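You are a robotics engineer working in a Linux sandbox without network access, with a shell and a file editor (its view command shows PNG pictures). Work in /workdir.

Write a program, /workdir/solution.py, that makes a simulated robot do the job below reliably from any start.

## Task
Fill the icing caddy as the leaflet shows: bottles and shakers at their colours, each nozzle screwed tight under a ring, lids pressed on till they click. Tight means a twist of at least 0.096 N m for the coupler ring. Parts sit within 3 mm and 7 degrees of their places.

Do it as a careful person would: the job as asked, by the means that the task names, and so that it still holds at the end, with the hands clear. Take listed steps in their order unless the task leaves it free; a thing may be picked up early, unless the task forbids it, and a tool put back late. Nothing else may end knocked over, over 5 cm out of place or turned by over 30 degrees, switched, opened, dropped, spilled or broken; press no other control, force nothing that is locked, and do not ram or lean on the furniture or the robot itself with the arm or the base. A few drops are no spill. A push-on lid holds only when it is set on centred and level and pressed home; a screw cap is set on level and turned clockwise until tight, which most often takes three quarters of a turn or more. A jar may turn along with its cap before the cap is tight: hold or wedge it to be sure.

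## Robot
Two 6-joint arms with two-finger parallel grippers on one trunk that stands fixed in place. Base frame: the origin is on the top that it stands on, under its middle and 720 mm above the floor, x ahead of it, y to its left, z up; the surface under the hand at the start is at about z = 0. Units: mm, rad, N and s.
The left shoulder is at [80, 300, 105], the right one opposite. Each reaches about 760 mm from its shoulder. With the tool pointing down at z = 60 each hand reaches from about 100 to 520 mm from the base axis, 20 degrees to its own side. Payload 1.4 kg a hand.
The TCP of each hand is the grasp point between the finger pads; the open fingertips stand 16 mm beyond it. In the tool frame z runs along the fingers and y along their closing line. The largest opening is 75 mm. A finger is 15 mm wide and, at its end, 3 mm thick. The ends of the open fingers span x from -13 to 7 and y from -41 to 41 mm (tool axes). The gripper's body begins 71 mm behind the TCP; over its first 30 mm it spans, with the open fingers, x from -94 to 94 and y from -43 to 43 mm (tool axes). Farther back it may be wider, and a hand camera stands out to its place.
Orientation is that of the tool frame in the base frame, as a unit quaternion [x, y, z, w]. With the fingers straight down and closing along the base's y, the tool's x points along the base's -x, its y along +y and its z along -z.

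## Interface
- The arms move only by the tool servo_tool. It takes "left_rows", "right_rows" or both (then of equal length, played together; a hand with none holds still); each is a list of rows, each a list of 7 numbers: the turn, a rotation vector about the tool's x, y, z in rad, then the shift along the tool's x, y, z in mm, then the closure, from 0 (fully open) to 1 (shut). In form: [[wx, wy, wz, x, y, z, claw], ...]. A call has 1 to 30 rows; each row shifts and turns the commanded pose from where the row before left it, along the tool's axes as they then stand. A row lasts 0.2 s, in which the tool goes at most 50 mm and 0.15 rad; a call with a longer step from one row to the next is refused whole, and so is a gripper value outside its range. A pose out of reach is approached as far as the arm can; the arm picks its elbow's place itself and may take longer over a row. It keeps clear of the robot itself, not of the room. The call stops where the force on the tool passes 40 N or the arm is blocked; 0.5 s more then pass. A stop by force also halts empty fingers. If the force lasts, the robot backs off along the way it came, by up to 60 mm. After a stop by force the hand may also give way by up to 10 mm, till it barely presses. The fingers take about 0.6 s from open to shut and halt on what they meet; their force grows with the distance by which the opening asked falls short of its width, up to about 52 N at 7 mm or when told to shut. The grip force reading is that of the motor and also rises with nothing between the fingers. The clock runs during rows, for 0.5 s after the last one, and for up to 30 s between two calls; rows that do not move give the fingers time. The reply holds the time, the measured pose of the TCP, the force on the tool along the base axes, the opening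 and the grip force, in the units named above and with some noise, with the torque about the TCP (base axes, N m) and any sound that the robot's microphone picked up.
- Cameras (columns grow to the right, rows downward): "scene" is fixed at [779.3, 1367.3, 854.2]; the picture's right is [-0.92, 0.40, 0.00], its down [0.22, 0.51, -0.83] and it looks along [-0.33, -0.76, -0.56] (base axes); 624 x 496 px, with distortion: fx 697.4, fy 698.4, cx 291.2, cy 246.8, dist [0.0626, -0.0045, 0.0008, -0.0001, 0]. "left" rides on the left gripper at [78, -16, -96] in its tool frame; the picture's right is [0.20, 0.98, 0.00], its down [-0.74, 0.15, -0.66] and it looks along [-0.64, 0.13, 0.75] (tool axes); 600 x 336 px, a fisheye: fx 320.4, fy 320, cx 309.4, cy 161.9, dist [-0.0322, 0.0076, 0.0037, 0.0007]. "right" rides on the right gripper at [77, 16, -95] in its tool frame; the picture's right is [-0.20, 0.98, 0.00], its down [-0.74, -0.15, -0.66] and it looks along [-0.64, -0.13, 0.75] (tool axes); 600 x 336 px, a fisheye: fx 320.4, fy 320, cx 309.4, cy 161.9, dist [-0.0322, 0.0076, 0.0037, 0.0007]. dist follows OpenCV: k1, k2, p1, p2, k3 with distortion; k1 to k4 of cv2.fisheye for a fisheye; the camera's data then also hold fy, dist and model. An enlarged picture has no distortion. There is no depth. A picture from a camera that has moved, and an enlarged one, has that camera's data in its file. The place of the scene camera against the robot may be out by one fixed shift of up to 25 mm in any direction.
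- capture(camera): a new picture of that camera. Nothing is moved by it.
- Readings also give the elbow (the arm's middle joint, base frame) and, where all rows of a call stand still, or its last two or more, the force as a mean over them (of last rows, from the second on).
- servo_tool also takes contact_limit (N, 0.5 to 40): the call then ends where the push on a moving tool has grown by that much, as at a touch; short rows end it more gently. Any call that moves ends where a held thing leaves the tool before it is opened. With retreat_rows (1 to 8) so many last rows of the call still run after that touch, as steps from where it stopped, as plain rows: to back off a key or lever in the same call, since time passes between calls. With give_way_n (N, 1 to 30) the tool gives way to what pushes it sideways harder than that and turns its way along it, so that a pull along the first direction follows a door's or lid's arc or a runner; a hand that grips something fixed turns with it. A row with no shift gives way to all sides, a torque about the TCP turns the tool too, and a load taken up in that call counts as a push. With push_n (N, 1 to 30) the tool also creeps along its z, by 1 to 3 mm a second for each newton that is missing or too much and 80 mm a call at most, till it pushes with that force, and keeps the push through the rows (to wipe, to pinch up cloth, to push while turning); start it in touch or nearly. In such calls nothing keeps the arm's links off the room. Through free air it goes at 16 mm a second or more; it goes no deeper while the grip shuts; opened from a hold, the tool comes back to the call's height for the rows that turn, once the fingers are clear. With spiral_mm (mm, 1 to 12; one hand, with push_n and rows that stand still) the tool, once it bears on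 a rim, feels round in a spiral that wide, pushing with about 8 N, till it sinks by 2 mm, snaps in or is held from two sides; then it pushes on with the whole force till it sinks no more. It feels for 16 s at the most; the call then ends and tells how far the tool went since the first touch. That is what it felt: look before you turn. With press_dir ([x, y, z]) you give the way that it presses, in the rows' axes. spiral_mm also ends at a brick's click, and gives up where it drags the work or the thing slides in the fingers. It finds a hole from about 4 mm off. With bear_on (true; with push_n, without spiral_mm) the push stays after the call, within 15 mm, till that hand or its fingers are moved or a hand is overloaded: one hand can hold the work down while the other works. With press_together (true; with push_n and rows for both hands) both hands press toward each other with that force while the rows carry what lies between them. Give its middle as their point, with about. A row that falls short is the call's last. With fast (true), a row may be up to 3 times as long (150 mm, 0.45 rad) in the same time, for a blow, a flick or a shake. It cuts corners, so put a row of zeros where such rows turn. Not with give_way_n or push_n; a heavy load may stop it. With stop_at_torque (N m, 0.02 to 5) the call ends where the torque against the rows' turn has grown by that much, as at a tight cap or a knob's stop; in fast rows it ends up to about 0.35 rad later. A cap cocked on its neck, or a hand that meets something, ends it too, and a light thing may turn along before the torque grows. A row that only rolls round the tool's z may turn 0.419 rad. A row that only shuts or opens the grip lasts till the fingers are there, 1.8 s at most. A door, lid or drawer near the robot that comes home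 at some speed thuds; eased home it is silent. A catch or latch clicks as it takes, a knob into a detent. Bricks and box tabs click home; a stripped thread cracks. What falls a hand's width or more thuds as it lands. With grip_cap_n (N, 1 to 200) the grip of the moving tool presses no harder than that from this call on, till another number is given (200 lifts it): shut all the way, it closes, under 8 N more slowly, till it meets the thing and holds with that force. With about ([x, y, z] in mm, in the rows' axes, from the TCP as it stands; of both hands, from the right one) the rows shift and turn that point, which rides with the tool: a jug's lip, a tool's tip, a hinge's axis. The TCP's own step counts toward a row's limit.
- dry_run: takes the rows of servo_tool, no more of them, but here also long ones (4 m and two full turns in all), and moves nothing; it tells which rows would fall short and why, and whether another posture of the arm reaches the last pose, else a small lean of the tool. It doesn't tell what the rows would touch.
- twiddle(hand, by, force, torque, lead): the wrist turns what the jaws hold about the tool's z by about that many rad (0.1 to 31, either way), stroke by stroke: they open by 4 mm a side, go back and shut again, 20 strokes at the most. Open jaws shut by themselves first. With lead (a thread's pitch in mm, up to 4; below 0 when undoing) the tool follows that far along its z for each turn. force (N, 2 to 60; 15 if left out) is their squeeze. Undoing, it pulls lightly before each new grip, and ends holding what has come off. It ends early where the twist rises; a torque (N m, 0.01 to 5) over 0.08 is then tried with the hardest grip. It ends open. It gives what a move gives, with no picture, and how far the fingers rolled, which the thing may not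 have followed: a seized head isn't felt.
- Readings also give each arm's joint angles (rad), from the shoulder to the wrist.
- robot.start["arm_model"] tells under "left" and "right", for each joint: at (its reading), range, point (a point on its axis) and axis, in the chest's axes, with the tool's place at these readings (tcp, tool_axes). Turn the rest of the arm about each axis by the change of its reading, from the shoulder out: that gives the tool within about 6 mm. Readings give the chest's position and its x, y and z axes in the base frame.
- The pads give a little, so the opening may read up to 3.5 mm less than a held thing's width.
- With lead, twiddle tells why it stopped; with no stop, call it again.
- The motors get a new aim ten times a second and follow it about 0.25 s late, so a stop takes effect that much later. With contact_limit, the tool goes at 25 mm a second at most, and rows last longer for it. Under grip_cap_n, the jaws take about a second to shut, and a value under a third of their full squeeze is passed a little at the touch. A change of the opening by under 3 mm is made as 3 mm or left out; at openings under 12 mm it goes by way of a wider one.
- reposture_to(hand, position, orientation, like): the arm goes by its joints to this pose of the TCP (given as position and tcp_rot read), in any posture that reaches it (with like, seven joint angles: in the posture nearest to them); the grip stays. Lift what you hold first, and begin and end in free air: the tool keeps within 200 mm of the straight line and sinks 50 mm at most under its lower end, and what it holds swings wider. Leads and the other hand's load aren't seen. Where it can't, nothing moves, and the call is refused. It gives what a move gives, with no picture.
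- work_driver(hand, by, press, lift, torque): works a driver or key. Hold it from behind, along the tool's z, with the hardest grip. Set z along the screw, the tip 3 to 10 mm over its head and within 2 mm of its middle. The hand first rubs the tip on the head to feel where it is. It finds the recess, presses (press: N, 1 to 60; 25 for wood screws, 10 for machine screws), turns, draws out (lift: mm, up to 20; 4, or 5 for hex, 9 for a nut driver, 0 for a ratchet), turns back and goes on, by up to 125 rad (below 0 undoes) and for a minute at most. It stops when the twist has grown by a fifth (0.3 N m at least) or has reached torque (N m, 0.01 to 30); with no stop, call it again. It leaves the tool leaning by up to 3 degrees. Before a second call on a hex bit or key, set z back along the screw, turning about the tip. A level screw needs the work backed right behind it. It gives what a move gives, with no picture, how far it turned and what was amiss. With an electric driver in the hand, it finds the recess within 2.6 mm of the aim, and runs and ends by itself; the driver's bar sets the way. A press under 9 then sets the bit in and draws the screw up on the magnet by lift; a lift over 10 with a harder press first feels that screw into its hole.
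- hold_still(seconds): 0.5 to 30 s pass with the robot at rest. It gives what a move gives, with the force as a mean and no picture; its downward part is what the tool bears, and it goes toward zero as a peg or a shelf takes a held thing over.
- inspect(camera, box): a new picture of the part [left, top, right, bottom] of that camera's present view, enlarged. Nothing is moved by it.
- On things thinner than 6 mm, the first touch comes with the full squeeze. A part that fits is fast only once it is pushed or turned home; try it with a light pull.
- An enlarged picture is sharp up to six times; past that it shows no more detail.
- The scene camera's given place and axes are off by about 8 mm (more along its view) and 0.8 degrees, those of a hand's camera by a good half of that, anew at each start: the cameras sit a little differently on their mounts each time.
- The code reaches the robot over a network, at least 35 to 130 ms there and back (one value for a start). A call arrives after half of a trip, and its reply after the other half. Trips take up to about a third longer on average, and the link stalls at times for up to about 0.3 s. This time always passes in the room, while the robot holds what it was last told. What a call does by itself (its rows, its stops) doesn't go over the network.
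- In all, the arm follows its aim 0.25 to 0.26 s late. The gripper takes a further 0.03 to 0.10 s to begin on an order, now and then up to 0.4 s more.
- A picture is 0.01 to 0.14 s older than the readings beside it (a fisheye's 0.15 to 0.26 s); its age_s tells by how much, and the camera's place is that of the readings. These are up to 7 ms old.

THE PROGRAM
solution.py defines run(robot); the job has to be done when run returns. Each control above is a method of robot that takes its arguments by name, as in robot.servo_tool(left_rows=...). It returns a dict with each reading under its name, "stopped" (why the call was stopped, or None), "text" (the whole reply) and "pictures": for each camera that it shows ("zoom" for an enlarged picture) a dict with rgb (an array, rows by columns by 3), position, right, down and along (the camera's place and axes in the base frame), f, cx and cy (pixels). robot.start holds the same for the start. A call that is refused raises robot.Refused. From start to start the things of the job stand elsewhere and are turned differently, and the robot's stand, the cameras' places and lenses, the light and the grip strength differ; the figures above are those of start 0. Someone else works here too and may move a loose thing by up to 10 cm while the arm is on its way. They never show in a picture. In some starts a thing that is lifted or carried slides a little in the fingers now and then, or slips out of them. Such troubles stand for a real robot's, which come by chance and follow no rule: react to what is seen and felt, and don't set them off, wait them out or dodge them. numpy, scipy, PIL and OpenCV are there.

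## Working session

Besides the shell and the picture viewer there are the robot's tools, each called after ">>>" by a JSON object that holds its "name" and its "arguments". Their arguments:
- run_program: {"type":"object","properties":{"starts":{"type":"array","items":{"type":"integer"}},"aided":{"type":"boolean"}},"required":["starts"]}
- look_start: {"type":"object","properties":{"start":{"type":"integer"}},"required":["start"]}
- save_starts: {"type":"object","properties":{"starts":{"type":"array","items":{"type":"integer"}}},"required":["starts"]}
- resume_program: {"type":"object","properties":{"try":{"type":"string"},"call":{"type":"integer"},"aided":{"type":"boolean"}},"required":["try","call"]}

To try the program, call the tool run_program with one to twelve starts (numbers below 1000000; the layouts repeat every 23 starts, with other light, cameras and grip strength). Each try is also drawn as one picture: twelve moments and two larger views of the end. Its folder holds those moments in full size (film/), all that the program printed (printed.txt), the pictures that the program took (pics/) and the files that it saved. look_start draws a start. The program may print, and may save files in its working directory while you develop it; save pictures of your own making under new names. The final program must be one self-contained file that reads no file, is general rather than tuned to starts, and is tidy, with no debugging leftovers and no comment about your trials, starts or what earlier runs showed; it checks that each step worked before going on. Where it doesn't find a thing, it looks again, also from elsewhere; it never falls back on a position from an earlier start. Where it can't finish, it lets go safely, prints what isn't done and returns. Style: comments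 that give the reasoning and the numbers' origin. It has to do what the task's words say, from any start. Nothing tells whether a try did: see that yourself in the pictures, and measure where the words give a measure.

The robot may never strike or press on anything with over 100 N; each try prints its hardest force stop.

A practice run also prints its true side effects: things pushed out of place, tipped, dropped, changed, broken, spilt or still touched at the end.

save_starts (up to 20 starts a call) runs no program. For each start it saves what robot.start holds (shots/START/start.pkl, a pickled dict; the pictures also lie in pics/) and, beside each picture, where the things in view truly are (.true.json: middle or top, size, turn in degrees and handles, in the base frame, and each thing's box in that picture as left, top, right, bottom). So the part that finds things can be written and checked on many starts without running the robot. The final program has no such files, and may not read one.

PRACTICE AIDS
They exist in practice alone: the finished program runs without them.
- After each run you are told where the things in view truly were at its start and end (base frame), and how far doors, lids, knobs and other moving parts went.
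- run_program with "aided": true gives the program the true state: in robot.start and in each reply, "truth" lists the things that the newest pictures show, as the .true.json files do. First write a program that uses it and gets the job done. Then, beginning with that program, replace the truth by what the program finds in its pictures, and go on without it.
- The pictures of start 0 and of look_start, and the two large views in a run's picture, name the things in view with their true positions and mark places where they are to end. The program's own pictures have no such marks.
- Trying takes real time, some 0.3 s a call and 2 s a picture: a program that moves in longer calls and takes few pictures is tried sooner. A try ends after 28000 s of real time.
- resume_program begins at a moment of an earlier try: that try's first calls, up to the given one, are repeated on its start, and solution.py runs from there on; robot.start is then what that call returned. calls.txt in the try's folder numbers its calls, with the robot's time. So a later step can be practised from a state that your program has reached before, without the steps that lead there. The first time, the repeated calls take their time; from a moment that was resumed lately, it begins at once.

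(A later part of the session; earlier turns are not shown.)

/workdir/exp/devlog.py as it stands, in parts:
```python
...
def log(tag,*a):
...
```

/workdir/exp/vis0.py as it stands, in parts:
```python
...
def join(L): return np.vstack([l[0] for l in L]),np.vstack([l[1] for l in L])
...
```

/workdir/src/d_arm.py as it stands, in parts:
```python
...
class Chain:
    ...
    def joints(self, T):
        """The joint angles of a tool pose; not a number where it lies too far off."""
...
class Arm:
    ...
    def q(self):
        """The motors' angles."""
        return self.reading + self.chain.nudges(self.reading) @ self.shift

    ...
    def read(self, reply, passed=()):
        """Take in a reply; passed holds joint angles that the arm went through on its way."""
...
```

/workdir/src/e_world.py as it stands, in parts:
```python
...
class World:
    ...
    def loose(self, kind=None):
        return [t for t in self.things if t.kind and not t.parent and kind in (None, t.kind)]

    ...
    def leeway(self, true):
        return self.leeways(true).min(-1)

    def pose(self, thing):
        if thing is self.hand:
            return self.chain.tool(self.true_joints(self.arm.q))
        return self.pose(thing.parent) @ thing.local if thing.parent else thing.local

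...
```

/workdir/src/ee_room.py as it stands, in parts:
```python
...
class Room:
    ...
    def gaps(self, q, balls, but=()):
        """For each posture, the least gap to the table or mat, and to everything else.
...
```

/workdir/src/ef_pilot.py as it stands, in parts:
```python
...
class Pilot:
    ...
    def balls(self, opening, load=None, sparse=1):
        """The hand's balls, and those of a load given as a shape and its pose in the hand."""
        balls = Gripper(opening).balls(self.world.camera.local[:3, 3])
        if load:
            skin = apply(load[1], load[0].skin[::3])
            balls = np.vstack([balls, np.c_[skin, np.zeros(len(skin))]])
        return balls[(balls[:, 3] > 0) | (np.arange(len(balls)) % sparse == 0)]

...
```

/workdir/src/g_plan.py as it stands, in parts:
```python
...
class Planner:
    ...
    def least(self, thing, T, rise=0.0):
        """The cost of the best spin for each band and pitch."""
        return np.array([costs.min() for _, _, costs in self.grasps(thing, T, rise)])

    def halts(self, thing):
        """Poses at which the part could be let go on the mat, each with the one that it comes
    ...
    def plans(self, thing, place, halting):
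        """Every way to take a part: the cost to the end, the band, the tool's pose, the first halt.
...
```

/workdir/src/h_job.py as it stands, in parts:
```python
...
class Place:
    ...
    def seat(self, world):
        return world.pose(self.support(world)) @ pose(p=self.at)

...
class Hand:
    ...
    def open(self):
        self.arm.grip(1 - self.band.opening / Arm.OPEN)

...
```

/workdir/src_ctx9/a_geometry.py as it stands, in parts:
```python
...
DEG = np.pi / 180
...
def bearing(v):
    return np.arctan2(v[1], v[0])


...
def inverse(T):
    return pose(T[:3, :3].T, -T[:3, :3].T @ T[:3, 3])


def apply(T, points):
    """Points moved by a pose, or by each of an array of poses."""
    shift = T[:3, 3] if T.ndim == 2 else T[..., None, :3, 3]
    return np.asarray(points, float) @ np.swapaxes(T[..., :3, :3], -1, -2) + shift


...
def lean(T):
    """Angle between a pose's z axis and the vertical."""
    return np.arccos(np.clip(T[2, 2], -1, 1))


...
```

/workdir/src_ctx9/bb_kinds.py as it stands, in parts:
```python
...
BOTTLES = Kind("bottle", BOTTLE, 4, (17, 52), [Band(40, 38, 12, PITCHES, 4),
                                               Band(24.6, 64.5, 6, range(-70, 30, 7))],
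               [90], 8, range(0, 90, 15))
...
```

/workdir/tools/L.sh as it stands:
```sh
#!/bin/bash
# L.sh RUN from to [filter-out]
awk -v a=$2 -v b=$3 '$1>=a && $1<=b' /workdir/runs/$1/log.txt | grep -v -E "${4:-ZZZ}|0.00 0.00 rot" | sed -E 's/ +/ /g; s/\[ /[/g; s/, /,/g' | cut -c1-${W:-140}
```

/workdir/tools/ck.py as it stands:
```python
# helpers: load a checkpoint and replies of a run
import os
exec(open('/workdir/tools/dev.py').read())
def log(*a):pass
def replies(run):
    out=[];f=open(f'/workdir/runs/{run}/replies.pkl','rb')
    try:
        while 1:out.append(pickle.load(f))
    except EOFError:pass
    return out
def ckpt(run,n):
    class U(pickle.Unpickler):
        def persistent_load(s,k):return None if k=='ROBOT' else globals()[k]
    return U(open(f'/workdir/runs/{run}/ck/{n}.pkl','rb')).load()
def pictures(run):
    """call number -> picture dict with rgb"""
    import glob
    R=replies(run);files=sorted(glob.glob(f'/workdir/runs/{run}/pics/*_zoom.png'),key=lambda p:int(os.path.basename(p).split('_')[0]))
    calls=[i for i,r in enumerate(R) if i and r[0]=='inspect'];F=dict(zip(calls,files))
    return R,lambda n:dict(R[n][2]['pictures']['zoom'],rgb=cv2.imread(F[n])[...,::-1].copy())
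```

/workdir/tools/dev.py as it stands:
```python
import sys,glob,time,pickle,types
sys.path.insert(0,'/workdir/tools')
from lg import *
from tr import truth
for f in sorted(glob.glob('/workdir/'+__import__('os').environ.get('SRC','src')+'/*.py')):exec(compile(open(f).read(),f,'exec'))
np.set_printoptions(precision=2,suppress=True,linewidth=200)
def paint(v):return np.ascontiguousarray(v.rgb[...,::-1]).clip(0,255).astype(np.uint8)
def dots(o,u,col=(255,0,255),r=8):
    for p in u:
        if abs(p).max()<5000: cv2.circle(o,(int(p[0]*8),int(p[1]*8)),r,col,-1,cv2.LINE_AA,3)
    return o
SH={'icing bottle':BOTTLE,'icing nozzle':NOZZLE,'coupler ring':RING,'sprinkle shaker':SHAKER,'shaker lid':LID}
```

```bash
cd /workdir; for s in 47 58 59 60 57 61 69 79 91 71 73; do echo -n "$s "; grep errors runs/038_start$s/log.txt | tail -1| sed -E 's/ +/ /g; s/, /,/g; s/sd.*//' ; done; cat > tools/S.sh <<'EOF'
#!/bin/bash
# S.sh RUN from to regex
awk -v a=$2 -v b=$3 '$1>=a && $1<=b' /workdir/runs/$1/log.txt | grep -E "${4:-DROP|found|PLAN|TROUBLE}" | sed -E 's/ +/ /g; s/\[ /[/g; s/, /,/g; s/ q \[[^,]*,[^,]*,([^,]*),[^]]*\]/ e\1/; s/array//; s/ of the//' | cut -c1-${W:-95} | paste -sd';'
EOF
chmod +x tools/S.sh; tools/S.sh 038_start59 0 330 "found bottle|PLAN.*bottle [0-9.]+ at|TROUBLE"
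```

```text
47 914 errors [0.18,-0.25,-0.38,3.71,0.22,0.43,0.0,0.05,0.1,0.43,1.07,0.0] [-0.1 -0.6] [16.6 -1. -2.3] 
58 1254 errors [-0.01,0.57,-0.86,-5.03,1.69,0.23,0.0,0.04,0.05,0.05,0.36,0.0] [ 0.1 -1. ] [-22.4 3.9 0.5] 
59 912 errors [-0.1,0.27,-0.66,-4.22,-0.2,1.05,0.0,0.02,0.08,0.19,0.36,0.0] [-0.1 -0.6] [-19.1 -2.5 1.3] 
60 975 errors [0.36,0.69,-0.26,4.31,-1.65,2.71,0.0,0.05,0.12,0.25,1.08,0.0] [ 0. -1.5] [18.6 -9.9 -3.2] 
57 909 errors [0.21,-0.25,-0.53,0.32,1.19,0.52,0.0,0.04,0.1,0.16,1.22,0.0] [ 0.1 -0.3] [ 1.4 1.3 -0.7] 
61 793 errors [0.12,0.29,-0.75,1.41,0.36,-0.54,0.0,0.04,0.16,0.21,1.0,0.0] [-0. -0.7] [ 5.5 -0.2 -0.9] 
69 1003 errors [0.43,0.84,0.07,0.27,2.29,1.33,0.0,0.04,0.04,0.24,0.68,0.0] [ 0.3 -1.3] [2.9 2.6 0.1] 
79 899 errors [-0.05,0.49,-0.44,-2.06,-0.12,0.82,0.0,0.04,0.08,0.44,0.78,0.0] [ 0. -1.] [-7.5 -2. 0.9] 
91 1265 errors [-0.2,0.4,-0.19,-1.06,-1.62,1.61,0.0,0.03,0.06,0.25,1.05,0.0] [-0.2 -0.9] [-2.6 -4. 0.7] 
71 924 errors [0.08,0.78,-0.01,0.23,-0.51,1.16,0.0,0.02,0.06,0.61,1.72,0.0] [ 0.1 -1.1] [ 0.7 -2.4 0.9] 
73 1434 errors [0.06,0.72,-0.97,-2.51,0.01,0.71,0.0,0.01,0.11,0.2,0.46,0.0] [-0.1 -0.8] [-10.9 -1.2 0.9] 
10 found bottle [639.7 470.5 49. ] 0 0.75 [50. 81. 30.];11 found bottle [714.4 427.8 49. ] 0 0.77 [87. 48. 14.];12 found bottle [561.7 414.5 49. ] 0 0.85 [81. 44. 39.];14 found bottle [686.3 312.7 49. ] 0 0.79 [53. 60. 60.];73 PLAN pink bottle 9.4 at [562.8 414.4 6. ] lean 0 w 40 e1.16 tilt 28 halt (([467.7,320.3,6. ];90 PLAN pink bottle 1.8 at [467.7 319.9 6. ] lean 0 w 40 e1.46 tilt 14 halt None;113 PLAN green bottle 10.8 at [640.7 471.8 5.9] lean 0 w 24.6 e1.18 tilt 50 halt (([467.6,320. ;127 found bottle [530.4 345. 49. ] 0 0.87 [52. 80. 30.];128 PLAN green bottle 8.6 at [530.4 345.1 6. ] lean 0 w 24.6 e1.16 tilt 21 halt (([468.5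,320.4,;147 PLAN green bottle 1.5 at [468.7 320.1 6. ] lean 0 w 40 e1.29 tilt 7 halt None;167 PLAN orange bottle 12.8 at [716.6 429.6 6.1] lean 0 w 24.6 e1.15 tilt 64 halt (([468.7,320.;184 PLAN orange bottle 1.6 at [469.5 321.8 6. ] lean 0 w 40 e1.26 tilt 7 halt None;206 TROUBLE no bottle is to be found within reach;213 found bottle [688.2 313.7 49. ] 0 0.78 [52. 60. 60.];213 TROUBLE no bottle is to be found within reach;216 PLAN nozzle pink bottle 3.7 at [382.8 330.6 6. ] lean 0 w 19.5 e1.99 tilt 15 halt None;235 PLAN nozzle green bottle 3.4 at [263.4 207.4 6. ] lean 0 w 19.5 e2.27 tilt 7 halt None;255 PLAN nozzle orange bottle 3.5 at [259. 283.7 -0. ] lean 0 w 19.5 e2.38 tilt 7 halt None;273 PLAN ring pink bottle 2.7 at [174.1 5.6 6. ] lean 0 w 34.1 e2.03 tilt 15 halt None
```

```bash
cd /workdir && cp -r src src_ctx10a && cat > exp/t85.py <<'EOF'
exec(open('/workdir/tools/ck.py').read())
np.set_printoptions(precision=1,suppress=True,linewidth=200)
j=ckpt('038_start59',206);W=j.world;p=j.room.paper
print(''.join('+' if v>0 else '-' if v<0 else ' ' for v in p[::2]))
b=W.loose(BOTTLES)[0];T=W.pose(b);print(T[:3,3],bearing(T[:3,0])/DEG,apply(inverse(W.mat.local),T[:3,3]))
for band in BOTTLES.bands:
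  for pi,pt in enumerate(band.pitches):
    tools=(T@band.tools)[pi];q=W.chain.joints(tools);lw=W.leeway(q)
    ok=lw>.0
    if not ok.any():continue
    bl,s=j.room.gaps(q[ok],j.pilot.balls(band.opening),[b])
    print(band.width,int(pt/DEG),np.flatnonzero(ok),lw[ok].round(2).tolist(),bl.round(),s.round())
last=j.planner.least(b,j.places[1].seat(W),25);print(last)
EOF
OPENBLAS_NUM_THREADS=1 python3 exp/t85.py; W=130 tools/L.sh 038_start59 120 128 "guess|route|0.00|Board|nozzle|shaker"
```

```text
----------------------------------------++++++++++++++++++++++++++         ++++---------------------------------------   
[688.9 313.9   5.9] 78.0147221984326 [-240.9  114.7    5.9]
40 -56 [3] [0.23] [14.] [41.]
40 -63 [3] [0.38] [-3.] [41.]
40 -70 [3] [0.47] [-21.] [40.]
40 -77 [3] [0.54] [-31.] [39.]
40 -84 [3] [0.58] [-47.] [26.]
40 -91 [3] [0.49] [-61.] [7.]
40 -98 [3] [0.27] [-73.] [-6.]
40 -105 [3] [0.08] [-84.] [-13.]
24.6 -70 [16 17 18 19 20 21 22] [0.17, 0.38, 0.47, 0.5, 0.46, 0.36, 0.1] [6. 6. 6. 6. 6. 6. 6.] [51. 41. 60. 56. 54. 46. 14.]
24.6 -63 [17 18 19 20 21] [0.26, 0.37, 0.4, 0.36, 0.23] [23. 23. 23. 23. 23.] [37. 51. 57. 55. 54.]
24.6 -56 [17 18 19 20] [0.03, 0.21, 0.25, 0.19] [41. 40. 40. 40.] [39. 60. 58. 55.]
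[1.4 1.  1.5 0.8 2.3 0.9 3.1 1.2 inf 1.5 inf 1.9 inf 2.4 inf 2.8 inf 4.  inf inf inf inf inf inf inf inf inf inf inf inf inf inf inf inf inf 3.  2.4 1.9 1.5 1.2 0.9 0.7 0.5 0.5 1.4 2.4 1.4 1.3 1.6
 2.3]
120 grip t 163.1 F [-1.3,-0.4,2.0] M [-0.01,0.05,-0.01] open 23.5 gf 24.0 
121 move [-2. 2. 13. 4. -2. -1.] t 165.3 F [0.1,-0.6,-2.4] M [-0.01,0.02,0.02] open 23.5 gf 24.4 
122 fit bottle 0.62 0.74 rot [0.3 -0.3 0.2] xyz [0.3 0.7 0.9]
123 move [23. 151. -211. 65. 18. 14.] t 168.7 F [1.9,0.7,1.2] M [-0.02,0.07,0.0] open 3.9 gf 0.2 stopped in row 12 (left hand): th
123 CHECKPOINT 123
123 errors [-0.06,0.37,-1.32,-3.82,-0.14,1.14,0.0,0.02,0.12,0.1,0.61,0.0] [-0. -0.6] [-20.6 -2.3 0.6] sd [2.1 3.1 2.1] lag [-0.7 2
125 move [-3. 0. 4. -9. -3. -3.] t 174.7 F [-1.9,-0.8,-1.6] M [0.04,-0.05,0.01] open 0.0 gf 31.5 
126 fit bottle 0.68 0.44 rot [-0.3 -0. -0.5] xyz [-0.5 -0.1 2.2]
126 fit bottle 0.71 0.63 rot [-0.5 -0.2 -0.1] xyz [-0.5 0.1 2. ]
127 found bottle [530.4 345. 49. ] 0 0.87 [52. 80. 30.]
128 colours [0.72,0.5,0.08,0.14,0.36,0.5,0.45,0.0,0.44]
128 PLAN green bottle 8.6 at [530.4 345.1 6. ] lean 0 w 24.6 q [0.09,0.63,1.16,1.0,-0.03,-0.08] tilt 21 halt (array([468.5,320.4,6
```

```bash
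cd /workdir && cat >> exp/t85.py <<'EOF'
print('----')
print([(p.name,p.done,p.attempts) for p in j.places[:4]])
pl=sorted(j.planner.plans(b,j.places[1],True),key=lambda p:p[0]);print(len(pl),[round(p[0],1) for p in pl[:5]])
print(j.planner.least(b,T))
for h,r in j.planner.halts(b):
    if lean(h)<.01:print(h[:3,3],j.planner.least(b,h)[[0,1,15,17,35,36,37,38]])
EOF
OPENBLAS_NUM_THREADS=1 python3 exp/t85.py | sed -n '/----/,$p'; W=200 tools/L.sh 038_start59 205 213 "guess|route|0.00|fit|move"
```

```text
----------------------------------------++++++++++++++++++++++++++         ++++---------------------------------------   
[688.9 313.9   5.9] 78.0147221984326 [-240.9  114.7    5.9]
40 -56 [3] [0.23] [14.] [41.]
40 -63 [3] [0.38] [-3.] [41.]
40 -70 [3] [0.47] [-21.] [40.]
40 -77 [3] [0.54] [-31.] [39.]
40 -84 [3] [0.58] [-47.] [26.]
40 -91 [3] [0.49] [-61.] [7.]
40 -98 [3] [0.27] [-73.] [-6.]
40 -105 [3] [0.08] [-84.] [-13.]
24.6 -70 [16 17 18 19 20 21 22] [0.17, 0.38, 0.47, 0.5, 0.46, 0.36, 0.1] [6. 6. 6. 6. 6. 6. 6.] [51. 41. 60. 56. 54. 46. 14.]
24.6 -63 [17 18 19 20 21] [0.26, 0.37, 0.4, 0.36, 0.23] [23. 23. 23. 23. 23.] [37. 51. 57. 55. 54.]
24.6 -56 [17 18 19 20] [0.03, 0.21, 0.25, 0.19] [41. 40. 40. 40.] [39. 60. 58. 55.]
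[1.4 1.  1.5 0.8 2.3 0.9 3.1 1.2 inf 1.5 inf 1.9 inf 2.4 inf 2.8 inf 4.  inf inf inf inf inf inf inf inf inf inf inf inf inf inf inf inf inf 3.  2.4 1.9 1.5 1.2 0.9 0.7 0.5 0.5 1.4 2.4 1.4 1.3 1.6
 2.3]
----
[('pink bottle', np.True_, 2), ('blue bottle', False, 0), ('green bottle', np.True_, 3), ('orange bottle', np.True_, 2)]
0 []
[inf inf inf inf inf inf inf inf inf inf inf inf inf inf inf 2.2 inf 6.1 inf inf inf inf inf inf inf inf inf inf inf inf inf inf inf inf inf 2.9 2.4 2.2 inf inf inf inf inf inf inf inf inf inf inf
 inf]
[543.6 288.3   6. ] [inf inf inf inf 3.  2.4 2.  1.5]
[596.6 341.3   6. ] [inf inf 1.9 6.1 2.8 2.3 1.9 1.6]
[596.7 426.2   6. ] [inf inf inf inf 2.9 2.4 2.  1.6]
206 placed [True,True] rot [-0.5 0.3 90. ] xyz [0.3 -0.4 -0.6]
206 CHECKPOINT 206
206 errors [-0.09,0.36,-1.48,-3.69,-0.14,1.06,0.0,0.02,0.12,0.11,0.45,0.0] [-0. -0.6] [-19.5 -2.1 -0.5] sd [1.6 2.8 1.7] lag [-0. 2.2 -3.1 0.7 -2.6 -0.5] off [2.5 -1.4 1.3 -3.1 2.1 2.8]
206 colours [0.14]
206 colours [0.14]
206 TROUBLE no bottle is to be found within reach
210 CHECKPOINT 210
210 errors [-0.1,0.39,-1.47,-3.7,-0.13,1.05,0.0,0.02,0.12,0.1,0.44,0.0] [-0. -0.6] [-19.6 -1.9 -0.3] sd [1.6 2.8 1.6] lag [-0.1 1.1 -3.9 -0.4 -2.6 -0.1] off [2.3 1.6 3.3 -0.2 2.3 1.7]
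213 found bottle [688.2 313.7 49. ] 0 0.78 [52. 60. 60.]
213 colours [0.13]
213 TROUBLE no bottle is to be found within reach
```

```bash
cd /workdir; wc -l src/*; ls exp | head -100; ls runs | tail -15
```

```text
   139 src/a_geometry.py
   221 src/b_shapes.py
    45 src/bb_kinds.py
   227 src/c_vision.py
   245 src/d_arm.py
   218 src/e_world.py
   109 src/ee_room.py
   115 src/ef_pilot.py
   357 src/f_eyes.py
   137 src/g_plan.py
   482 src/h_job.py
    12 src/i_run.py
  2307 total
a1.pkl
a1.py
a2.pkl
a2.py
a3.pkl
a3.py
a4.py
base.py
caddy_scene.pkl
cal_fit.py
cfg.py
devlog.py
dr.py
dr2.py
drop.py
e1.py
e2.py
e3.py
e4.py
e5.py
e6.py
e7.py
e8.py
e9.py
f1.py
fr.pkl
g1.py
g2.py
h1.py
h2.pkl
h2.py
h3.py
h4.py
h5.py
h5_0.pkl
h5_7.pkl
h6.py
h7.py
k1.py
k2.py
k3.py
m1.py
main.py
moves.pkl
n1.py
n2.py
n3.py
p1.py
q1.py
q2.py
q3.py
q4.py
q5.py
q6.py
q7.py
q8.py
r1.py
r2.py
r3.py
r4.py
r5.py
r6.py
r7.py
r8.py
r9.py
resume.txt
s1.py
s2.py
s3.py
s4.py
s5.py
shapes0.py
shifts.pkl
t1.py
t2.py
t3.py
t4.py
t60.py
t61.py
t62.py
t63.py
t64.py
t65.py
t66.py
t67.py
t68.py
t69.py
t70.py
t80.py
t81.py
t82.py
t83.py
t84.py
t85.py
vis0.py
x_cal.py
x_cal2.py
x_limit.py
037_start1
037_start60
037_start64
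038_start47
038_start57
038_start58
038_start59
038_start60
038_start61
038_start69
038_start71
038_start73
038_start79
038_start89
038_start91
```

```bash
cd /workdir; cat src/h_job.py
```

```text
# ---------------------------------------------------------------------------------------------
# The job
# ---------------------------------------------------------------------------------------------
class Place:
    """Where a part is set on: at a point of the caddy, or of the part in the first of the places
    that it needs filled.

    entry is how far above that seat the part could catch on a rim, clear how far above it the
    part passes over everything there, and sink how much farther it is screwed or pressed down.
    """

    def __init__(self, name, kind, needs, at, entry, clear=0.0, sink=0.0, label=None):
        self.name, self.kind, self.needs, self.at = name, kind, needs, at
        self.entry, self.clear, self.sink, self.label = entry, max(entry, clear), sink, label
        self.part, self.done, self.attempts = None, False, 0

    def support(self, world):
        return self.needs[0].part if self.needs else world.caddy

    def seat(self, world):
        return world.pose(self.support(world)) @ pose(p=self.at)

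    def stack(self, world):
        """The things that show where the place is, from the bottom up. The caddy lies too far
        under a bottle's neck to be in a close picture of it."""
        return [world.caddy] * (self.kind not in (NOZZLES, RINGS)) + [p.part for p in self.needs]

    def surroundings(self, world):
        """Points round the place, enough for a picture to show the stack."""
        middle = apply(self.seat(world), UP * self.entry)
        if self.kind in (NOZZLES, RINGS):
            return circle(25, middle, 8)[0]
        return circle(45, np.r_[middle[:2], MAT.height + CADDY.height], 8)[0]

    def filled(self):
        """Whether the part is where it is to end, by the task's 3 mm and 7 degrees."""
        return norm(self.part.local[:3, 3] - self.at + UP * self.sink) < 3 and lean(self.part.local) < 7 * DEG


def leaflet():
    """The places, step by step as the leaflet has them. The heights follow from the parts'
    shapes; those at which a ring meets its thread and a lid its catch were measured."""
    depth = CADDY.height - CADDY.floor
    bottles = [Place(f"{colour} bottle", BOTTLES, [], at - UP * depth, depth, label=i)
               for i, (colour, at) in enumerate(zip(("pink", "blue", "green", "orange"), CADDY.squares))]
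    shakers = [Place(f"{colour} shaker", SHAKERS, [], at - UP * depth, depth, label=i)
               for i, (colour, at) in enumerate(zip(("red", "purple", "brown"), CADDY.rounds), 4)]
    nozzles = [Place(f"nozzle of the {b.name}", NOZZLES, [b], UP * 78, 8) for b in bottles]
    rings = [Place(f"ring of the {b.name}", RINGS, [b, nozzle], UP * 75.5, 8, clear=34.5, sink=7)
             for b, nozzle in zip(bottles, nozzles)]
    lids = [Place(f"lid of the {s.name}", LIDS, [s], UP * 45.5, 6.5, sink=1) for s in shakers]
    return [bottles, nozzles, rings, shakers, lids]


class Hand:
    """What the hand does with a part."""

    SQUEEZE = 25  # N: holds any part well, and is half of what the fingers can do
    TWIST = 0.15  # N m: the 0.096 asked for, and a margin for the friction in the reading
    RING_GRIP = 32  # N: the pads slip on a ring at about 0.008 N m for each newton
    THREAD = 2.3  # mm a turn: a ring sinks by 7 mm in three turns

    def __init__(self, eyes, planner):
        self.eyes, self.planner, self.pilot = eyes, planner, eyes.pilot
        self.world, self.arm = eyes.world, eyes.world.arm
        self.band = None  # by which the last part was taken

    def find_again(self, thing, *others, also=()):
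        """Look at a part that the hand has come to; someone may have moved it meanwhile."""
        if all(self.eyes.look(*others, thing, also=also)[-1] is False for _ in range(2)):
            if not thing.parent:
                self.world.lose(thing)
            raise Trouble(f"a {thing.kind.name} is no longer where it was")

    def line_up(self, thing, wanted, depth, *others, also=()):
        """Check that the fingertips stand at a part as wanted() has it, and mend that. The pads
        are 12 mm wide, so 2 mm aside do no harm; depth is how much too low they may be. A part
        that stands can well be gripped a little higher."""
        world, tips = self.world, UP * Gripper.TIP
        height = 3 if lean(world.pose(thing)) < 0.7 else 1.5
        for patience in (1, 1, 1.3, 1.7):
            world.loosen(thing, spread(0, 0, 0.5, 0.7))
            self.find_again(thing, *others, also=also)
            miss = apply(world.pose(world.hand), tips) - apply(wanted(), tips)
            log("pickmiss", step_between(wanted(), world.pose(world.hand)))
            if norm(miss[:2]) < 2.2 * patience and -depth < miss[2] / patience < height:
                return
            self.pilot.settle(wanted(), 5)
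        raise Trouble(f"the fingers cannot be brought to a {thing.kind.name}")

    def approach(self, thing, tool, opening, rise):
        """Come down on a part from so high above, to a tool pose planned for where it was seen."""
        world, pilot, planned = self.world, self.pilot, self.world.pose(thing)

        def wanted():
            T = world.pose(thing)
            if thing.kind is not BOTTLES:  # a round part's spin means nothing
                T = pose(turn_onto(planned[:3, 2], T[:3, 2]) @ planned[:3, :3], T[:3, 3])
            return T @ inverse(planned) @ tool

        pilot.travel(pilot.reach(shifted(tool, UP * rise)), opening)
        if not thing.parent:
            world.loosen(thing, spread(0, 2, 2, 0))
        self.find_again(thing)
        pilot.straight(shifted(wanted(), UP * (rise - 12)), 0.3)
        pilot.straight(wanted(), 0.2)
        self.line_up(thing, wanted, 1.5)

    def pick(self, thing, band, tool):
        world, arm = self.world, self.arm
        self.band = band
        self.approach(thing, tool, band.opening, self.rise_over(thing, tool))
        arm.grip(1.0, grip_cap_n=self.SQUEEZE)
        log("grip", arm.reply)
        if abs(arm.opening - band.width) > 5:
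            self.let_go()
            world.lose(thing)
            raise Trouble(f"the fingers missed a {thing.kind.name}")
        # The pads centre the part between them and turn it square to them.
        held = world.relative(thing, world.hand)[0]
        pad = apply(inverse(held), UP * (Gripper.TIP - 5))[2] * UP
        R = turn_onto(held[:3, 2], unit(held[:3, 2] * [1, 0, 1])) @ held[:3, :3]
        if len(band.tools[0]) == 4:
            R = R @ about(2, wrap(bearing(R[1]), np.pi / 2))
        world.put(thing, pose(R, apply(held, pad) * [1, 0, 1] - R @ pad),
                  np.diag(np.square([0.6 * DEG, 2 * DEG, 1 * DEG, 1.2, 0.3, 1.0])), world.hand)
        world.held = thing
        self.pilot.rise(20, 0.25)
        with contextlib.suppress(Trouble):  # a nozzle may be as dark as the fingers; it is seen later
            self.check_hold()

    def check_hold(self, *others, also=()):
        """See how the part sits in the fingers; it may have slid along the pads, pivoted or spun.
        Tells what the same picture shows of the other things. The opening shows that the part is
        there, so after the widest search the best fit is taken even if it is poor."""
        thing, eyes = self.world.held, self.eyes
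        across = np.array([0, 1, 0])
        pivot = 2 * DEG * np.r_[across, np.cross(across, thing.local[:3, 3] - UP * (Gripper.TIP - 5))]
        play = (in_axes(spread(spin=3), thing.local[:3, :3]) + np.outer(pivot, pivot)
                + np.diag(np.square([0.3 * DEG, 0, 0, 1, 0.05, 1])))
        view = eyes.close_view([thing, *others], also)
        for slid, enough in ((0.3, eyes.SEEN), (3, eyes.FAINT), (6, 0.22)):
            self.world.loosen(thing, slid ** 2 * play)
            if eyes.refit(view, thing, enough=enough):
                return eyes.look(*others, view=view)
        raise Trouble(f"the {thing.kind.name} is not to be seen in the fingers")

    def open(self):
        self.arm.grip(1 - self.band.opening / Arm.OPEN)

    def let_go(self):
        """Ease the push, and open."""
        self.arm.push(UP * 0)
        self.world.held = None
        self.open()

    def rise_over(self, thing, tool):
        """How far a tool has to rise for its fingertips to be well clear of a part."""
        top = apply(self.world.pose(thing), thing.shape.skin)[:, 2].max()
        return max(top + 15 - apply(tool, UP * Gripper.TIP)[2], 28)

    def set_down(self, T):
        """Set the held part down on the mat, in a pose like T."""
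        world, pilot, thing = self.world, self.pilot, self.world.held
        T = self.planner.delivery(thing, T, self.band, 0)
        pilot.travel(pilot.reach(shifted(T, UP * 22) @ inverse(thing.local)))
        with contextlib.suppress(Trouble):
            self.check_hold()
        pilot.straight(shifted(T, UP * 6) @ inverse(thing.local), 0.2)
        pilot.straight(shifted(T, UP * -2.5) @ inverse(thing.local), 0.1, learn=False)
        T, rise = world.pose(thing), self.rise_over(thing, world.pose(world.hand))
        log("down", T)
        world.put(thing, *world.resting(thing.kind, righted(T) if lean(T) < 0.7 else T, 4))
        self.let_go()
        pilot.rise(rise)
        if self.eyes.look(thing) != [True]:
            world.lose(thing)

    def put_aside(self, *planned):
        """Set the held part down as planned, else wherever that can be done, if need be just as
        it is held."""
        thing = self.world.held
        poses = [T for T, _ in self.planner.halts(thing)]
        for T in [*planned, *poses] + [self.planner.as_held(thing, T) for T in poses[::len(poses) // 3]]:
            if self.world.held:
                with contextlib.suppress(Trouble):
                    self.set_down(T)
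        if self.world.held:
            raise Trouble(f"the {thing.kind.name} cannot be put down")

    def insert(self, place):
        """Bring the held part over its place, and lower it in; gives its spin there. Chamfers
        and the soft arm forgive about 2 mm; the last look has to show it well within that."""
        world, pilot, thing, aim = self.world, self.pilot, self.world.held, np.zeros(3)

        def tool(height):
            return shifted(place.seat(world), aim + UP * height) @ spin @ inverse(thing.local)

        def miss():
            return step_between(place.seat(world) @ spin, world.pose(thing))

        def look(*needed):
            """One thing of the stack shows where the place is; none that is needed may be gone."""
            world.loosen(place.support(world), spread(0.2 * bool(place.needs), 0.1, 0.2, 0))
            stack = place.stack(world)
            seen = dict(zip(stack, self.check_hold(*stack, also=[place.surroundings(world)])))
            if not any(seen.values()) or any(seen[need.part] is False for need in needed):
                raise Trouble(f"the place of the {place.name} is not as it should be")

        if place.kind not in (NOZZLES, RINGS):  # so that it does not pivot where it meets a rim
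            self.arm.grip(1.0, grip_cap_n=200)
        for attempt in range(3):
            spin = inverse(place.seat(world)) @ self.planner.delivery(
                thing, place.seat(world), self.band, place.entry + 3)
            pilot.travel(pilot.reach(tool(place.clear + 16)))
            look(*place.needs)
            if place.clear > place.entry:
                pilot.straight(tool(place.clear + 3), 0.2)
                pilot.straight(tool(place.entry + 14), 0.15)
            for near_enough in (1, 1, 1.2, 1.4, 1.6):
                pilot.settle(tool(place.entry + 5), 5)
                look()
                log("hover", miss())
                if norm(miss()[3:5] - aim[:2]) < near_enough:
                    break
            pilot.straight(tool(-4), 0.08, learn=False)
            self.check_hold()
            log("pushed", miss(), self.arm.reply)
            if miss()[5] < 3.2:
                return spin
            # The side that caught is raised. A cap has to go toward it, a peg away from it.
            raised = np.cross(UP, miss()[:3])
            aim += unit(raised) * min(norm(raised) / (3 * DEG), 1) * (1.5 if place.needs else -1.5)
            if attempt:  # it may be the hand that meets something, so it is turned next time
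                self.planner.failed.append(tool(0))
            pilot.rise(place.clear + 16 - miss()[5], 0.2)
            self.check_hold()
        raise Trouble(f"the {place.name} does not go in")

    def press(self, clicks):
        """Press down harder and harder till there is a click more than so many. The task gives
        30 N at most; the joints' friction takes a few."""
        for force in (14, 19, 23, 27, 33):
            if self.arm.clicks == clicks:
                self.arm.push(-UP * force)
                log("reply", self.arm.reply)
        return self.arm.clicks > clicks

    def screw(self, place):
        """Turn a ring that is on its thread, stroke by stroke, till the twist is there twice
        running. The robot's own twiddle opens the jaws too wide for the nozzles next to it."""
        world, pilot, ring, stops, turned = self.world, self.pilot, place.part, 0, 0.0
        grasp = self.band.tools[0, 0]

        def tool(turn):
            """The hand straight over the ring, turned so far clockwise."""
            return pose(world.pose(ring.parent)[:3, :3] @ about(2, -turn), world.pose(ring)[:3, 3]) @ grasp

        def turn_now():
            """The hand's present turn, counted as the stroke's are."""
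            turn = bearing(grasp[:3, 0]) - bearing(world.relative(world.hand, ring.parent)[0][:3, 0])
            expected = first + pilot.here()[5] - pilot.reach(tool(first))[5]
            return expected + wrap(turn - expected)

        def arc(start, end):
            return np.linspace(start, end, int(abs(end - start) / 0.15) + 2)[1:]

        while stops < 2 and turned < 2 * place.sink / self.THREAD * 2 * np.pi:
            first, last = self.planner.stroke(ring, tool)
            pilot.straight(tool(turn_now()), 0.2)
            pilot.along([tool(turn) for turn in arc(turn_now(), first)], 0.9)
            self.line_up(ring, lambda: tool(first), 2.5, ring.parent, also=[place.surroundings(world)])
            log("ring", ring.local[:3, 3], first, last - first)
            self.arm.grip(1.0, grip_cap_n=self.RING_GRIP)
            if ring.local[2, 3] > place.at[2] - 1:  # the thread takes only under a push
                self.arm.push(-UP * 10)
                self.arm.push(UP * 0)
            start = turn_now()
            pilot.along([shifted(tool(turn), -UP * (turn - start) / (2 * np.pi) * self.THREAD)
                         for turn in arc(start, last)], 0.8, learn=False, stop_at_torque=self.TWIST)
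            reply, rolled = self.arm.reply, turn_now() - start
            turned += max(rolled, 0.5)
            log("reply", reply)
            log("rolled", rolled, turned)
            self.open()
            sunk = min(rolled / (2 * np.pi) * self.THREAD, ring.local[2, 3] - place.at[2] + place.sink)
            world.put(ring, shifted(ring.local, -UP * sunk), spread(1, 1, 0.5, 1), ring.parent)
            world.loosen(ring.parent, spread(0.7, 1, 0.4, 0))
            stops = (stops * (rolled < 0.4) + 1) * bool(reply["stopped"])
        return stops == 2

    def fit(self, place):
        """Put the held part in its place and make it fast."""
        world, thing, clicks = self.world, self.world.held, self.arm.clicks
        spin = self.insert(place)
        fast = place.kind is not LIDS or self.press(clicks)
        world.put(thing, pose(p=place.at) @ spin, spread(1.5, 2, 0.8, 1.5), place.support(world))
        place.part = thing
        self.let_go()
        self.leave(place, self.screw(place) if place.kind is RINGS else fast)

    def fasten(self, place):
        """Come back to a ring that is not tight, or press a lid on with the shut fingertips."""
        thing, clicks, self.band = place.part, self.arm.clicks, place.kind.bands[0]
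        _, tools, costs = self.planner.grasps(thing, self.world.pose(thing), held=True)[0]
        tool = tools[costs.argmin()]
        if place.kind is RINGS:
            self.approach(thing, tool, self.band.opening, 50)
            self.leave(place, self.screw(place))
        else:
            top = apply(self.world.pose(thing), UP * (LID.height + 2))
            self.approach(thing, shifted(tool, top - apply(tool, UP * Gripper.TIP)), 0, 25)
            self.leave(place, self.press(clicks))

    def leave(self, place, fast):
        """Rise from a part that was put in its place, and see how it sits."""
        world, thing = self.world, place.part
        self.pilot.rise(self.rise_over(thing, world.pose(world.hand)) + place.clear - place.entry)
        seen = self.eyes.look(*place.stack(world), thing, also=[place.surroundings(world)])
        log("placed", seen, step_between(pose(p=place.at - UP * place.sink), thing.local))
        if not seen[-1]:
            world.loosen(thing, spread(4, 0, 1.5, 3))
        if not (seen[-1] and place.filled() or self.eyes.confirm(thing)):
            world.lose(thing)
            raise Trouble(f"the {place.name} did not stay in its place")
        place.done = fast and place.filled()
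        if not place.filled() and place.kind is not RINGS:  # it will be taken and set in again
            world.put(thing, world.pose(thing), spread(2, 2, 2, 2))
            place.part = None
        if not place.done:
            raise Trouble(f"the {place.name} does not sit right")


class Job:
    ATTEMPTS = 8  # moves for one place; a part that lies badly takes three without any mishap

    def __init__(self, robot):
        scene = robot.start["pictures"]["scene"]
        eye, along = np.array(scene["position"]), np.array(scene["along"])
        middle = eye - along * eye[2] / along[2]  # the scene camera is aimed at the work
        self.arm = Arm(robot, "left" if middle[1] > 0 else "right")
        self.world = World(self.arm, robot.start)
        self.room = Room(self.world, robot.start)
        self.pilot = Pilot(self.world, self.room)
        self.eyes, self.planner = Eyes(robot, self.pilot), Planner(self.pilot)
        self.hand = Hand(self.eyes, self.planner)
        self.steps = leaflet()
        self.places = sum(self.steps, [])

    def lookouts(self):
        """Points of the table all round the arm, those ahead of the robot first."""
        base = self.arm.chain.base * [1, 1, 0]
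        return [base + 340 * heading(b * DEG) for b in (-25, 0, -55, 30, 60, -85)]

    def begin(self):
        self.arm.follow(([[self.arm.q[0], -0.15, 1.5, 1.4, 0, 0]], 1))  # straight up and back
        self.eyes.look_at_fingers()
        self.eyes.find_caddy(self.lookouts())
        self.room.unknown = 110
        self.eyes.search(KINDS)
        self.eyes.find_leaflet()
        self.room.unknown = 0

    def open_places(self):
        """The places that can be worked on, of the earliest step that has any."""
        for place in self.places:
            if place.part not in self.world.things or not place.part.parent:
                place.part, place.done = None, False
        for step in self.steps:
            places = [place for place in step if not place.done and place.attempts < self.ATTEMPTS
                      and all(need.done for need in place.needs)]
            if places:
                return places
        return []

    def pairs(self, places):
        """The loose parts that could go to these places, each with its place."""
        parts = self.world.loose(places[0].kind)
        if places[0].label is None:
            return [(part, places[0]) for part in parts]
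        empty = [place for place in self.places if place.kind is places[0].kind and not place.part]
        apart = [norm(part.colour - self.eyes.labels[place.label]) for part in parts for place in empty]
        log("colours", np.round(apart, 2).tolist())
        matches = zip(*linear_sum_assignment(np.reshape(apart, (len(parts), len(empty))) ** 2))
        return [(parts[i], empty[j]) for i, j in matches if empty[j] in places]

    def choose(self, pairs):
        """The easiest next move for one of these parts; None if there is none. Near the robot's
        own body a grasp with 5 mm to spare is sought first."""
        plans = []
        for halting, most, margins in ((False, 2 * Planner.HALT, [5]), (True, np.inf, [5, 0])):
            plans += [(*plan, *pair) for pair in pairs for plan in self.planner.plans(*pair, halting)]
            plans.sort(key=lambda plan: plan[0])
            for margin, (cost, *plan) in itertools.product(margins, plans[:50]):
                band, tool, _, part, _ = plan
                if cost < most and all(self.pilot.allowed(shifted(tool, UP * rise), band.opening, margin)
                                       for rise in (0, self.hand.rise_over(part, tool))):
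                    log("plan", cost, plan)
                    return plan
        return None

    def advance(self, places):
        """Move one part on: into its place, to where it can be taken better, or fast."""
        world, kind = self.world, places[0].kind
        for place in places:
            if place.part:
                place.attempts += 2
                return self.hand.fasten(place)
        if world.lost is not None or not self.pairs(places):
            near, world.lost = world.lost, None
            self.eyes.search([kind], near)
        pairs = self.pairs(places)
        in_the_way = [(other, place) for part, place in pairs for other in world.loose()
                      if other.kind is not kind and norm(world.middle(other) - world.middle(part)) < 120]
        plan = self.choose(pairs) or self.choose(in_the_way)
        if not plan:
            for place in places:
                place.attempts += self.ATTEMPTS / 2
            for part in world.loose(kind):  # they may be wrongly seen, so they are sought anew
                world.lose(part)
            raise Trouble(f"no {kind.name} is to be found within reach")
        band, tool, halt, part, place = plan
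        place.attempts += 1
        self.planner.failed.append(tool)
        self.hand.pick(part, band, tool)
        self.planner.failed.pop()
        if halt is None:
            self.hand.fit(place)
        else:
            self.hand.put_aside(halt)

    def get_clear(self):
        """Rise from whatever the hand is at, and put down what it holds."""
        with contextlib.suppress(Trouble):
            if not self.world.held and self.hand.band and 10 < self.arm.opening < self.hand.band.width + 3:
                self.hand.let_go()
            self.pilot.rise(45)
            tips = apply(self.world.pose(self.world.hand), UP * Gripper.TIP)
            if not self.world.held and tips[2] < BOTTLE.height + 20:  # a lost part may be between them
                self.pilot.rise(BOTTLE.height + 25 - tips[2])
        if self.world.held:
            self.hand.put_aside()

    def check_caddy(self):
        """See that the caddy is where it was, and all that was put in is still there."""
        world, eyes, caddy = self.world, self.eyes, self.world.caddy
        world.loosen(caddy, spread(0, 1.5, 4, 0))
        self.pilot.lookout(caddy.local[:3, 3], 380)
        view = View(eyes.picture(apply(caddy.local, CADDY.border[0]), 0.08))
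        if not eyes.refit(view, caddy):
            eyes.find_caddy([caddy.local[:3, 3], *self.lookouts()])
            view = View(eyes.picture(apply(caddy.local, CADDY.border[0]), 0.08))
        parts = [place.part for place in self.places if place.part in world.things]
        for part in [part for part in parts if eyes.refit(view, part, 0.3) is False]:
            if part in world.things and not eyes.confirm(part):
                print(f"a {part.kind.name} has left its place")
                world.lose(part)

    def work(self):
        """Go on while there is a place to work on. After any trouble, and at the end, the
        caddy is looked over."""
        while places := self.open_places():
            log("checkpoint")
            try:
                self.advance(places)
                if not self.open_places():
                    self.check_caddy()
            except Exception as trouble:  # a refused call or a failed fit is got over likewise
                print(trouble)
                log("TROUBLE", trouble)
                self.get_clear()
                self.check_caddy()

    def finish(self):
        """Leave the hand empty, high and clear of everything."""
        if self.world.held:  # it could not be carried off, so it is lowered till it rests
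            self.pilot.straight(self.planner.as_held(self.world.held, self.world.pose(self.world.held))
                                @ inverse(self.world.held.local), 0.1, learn=False, contact_limit=12)
            self.hand.let_go()
            self.pilot.rise(60)
        if self.world.caddy:
            self.pilot.lookout(self.world.caddy.local[:3, 3], 380)
```

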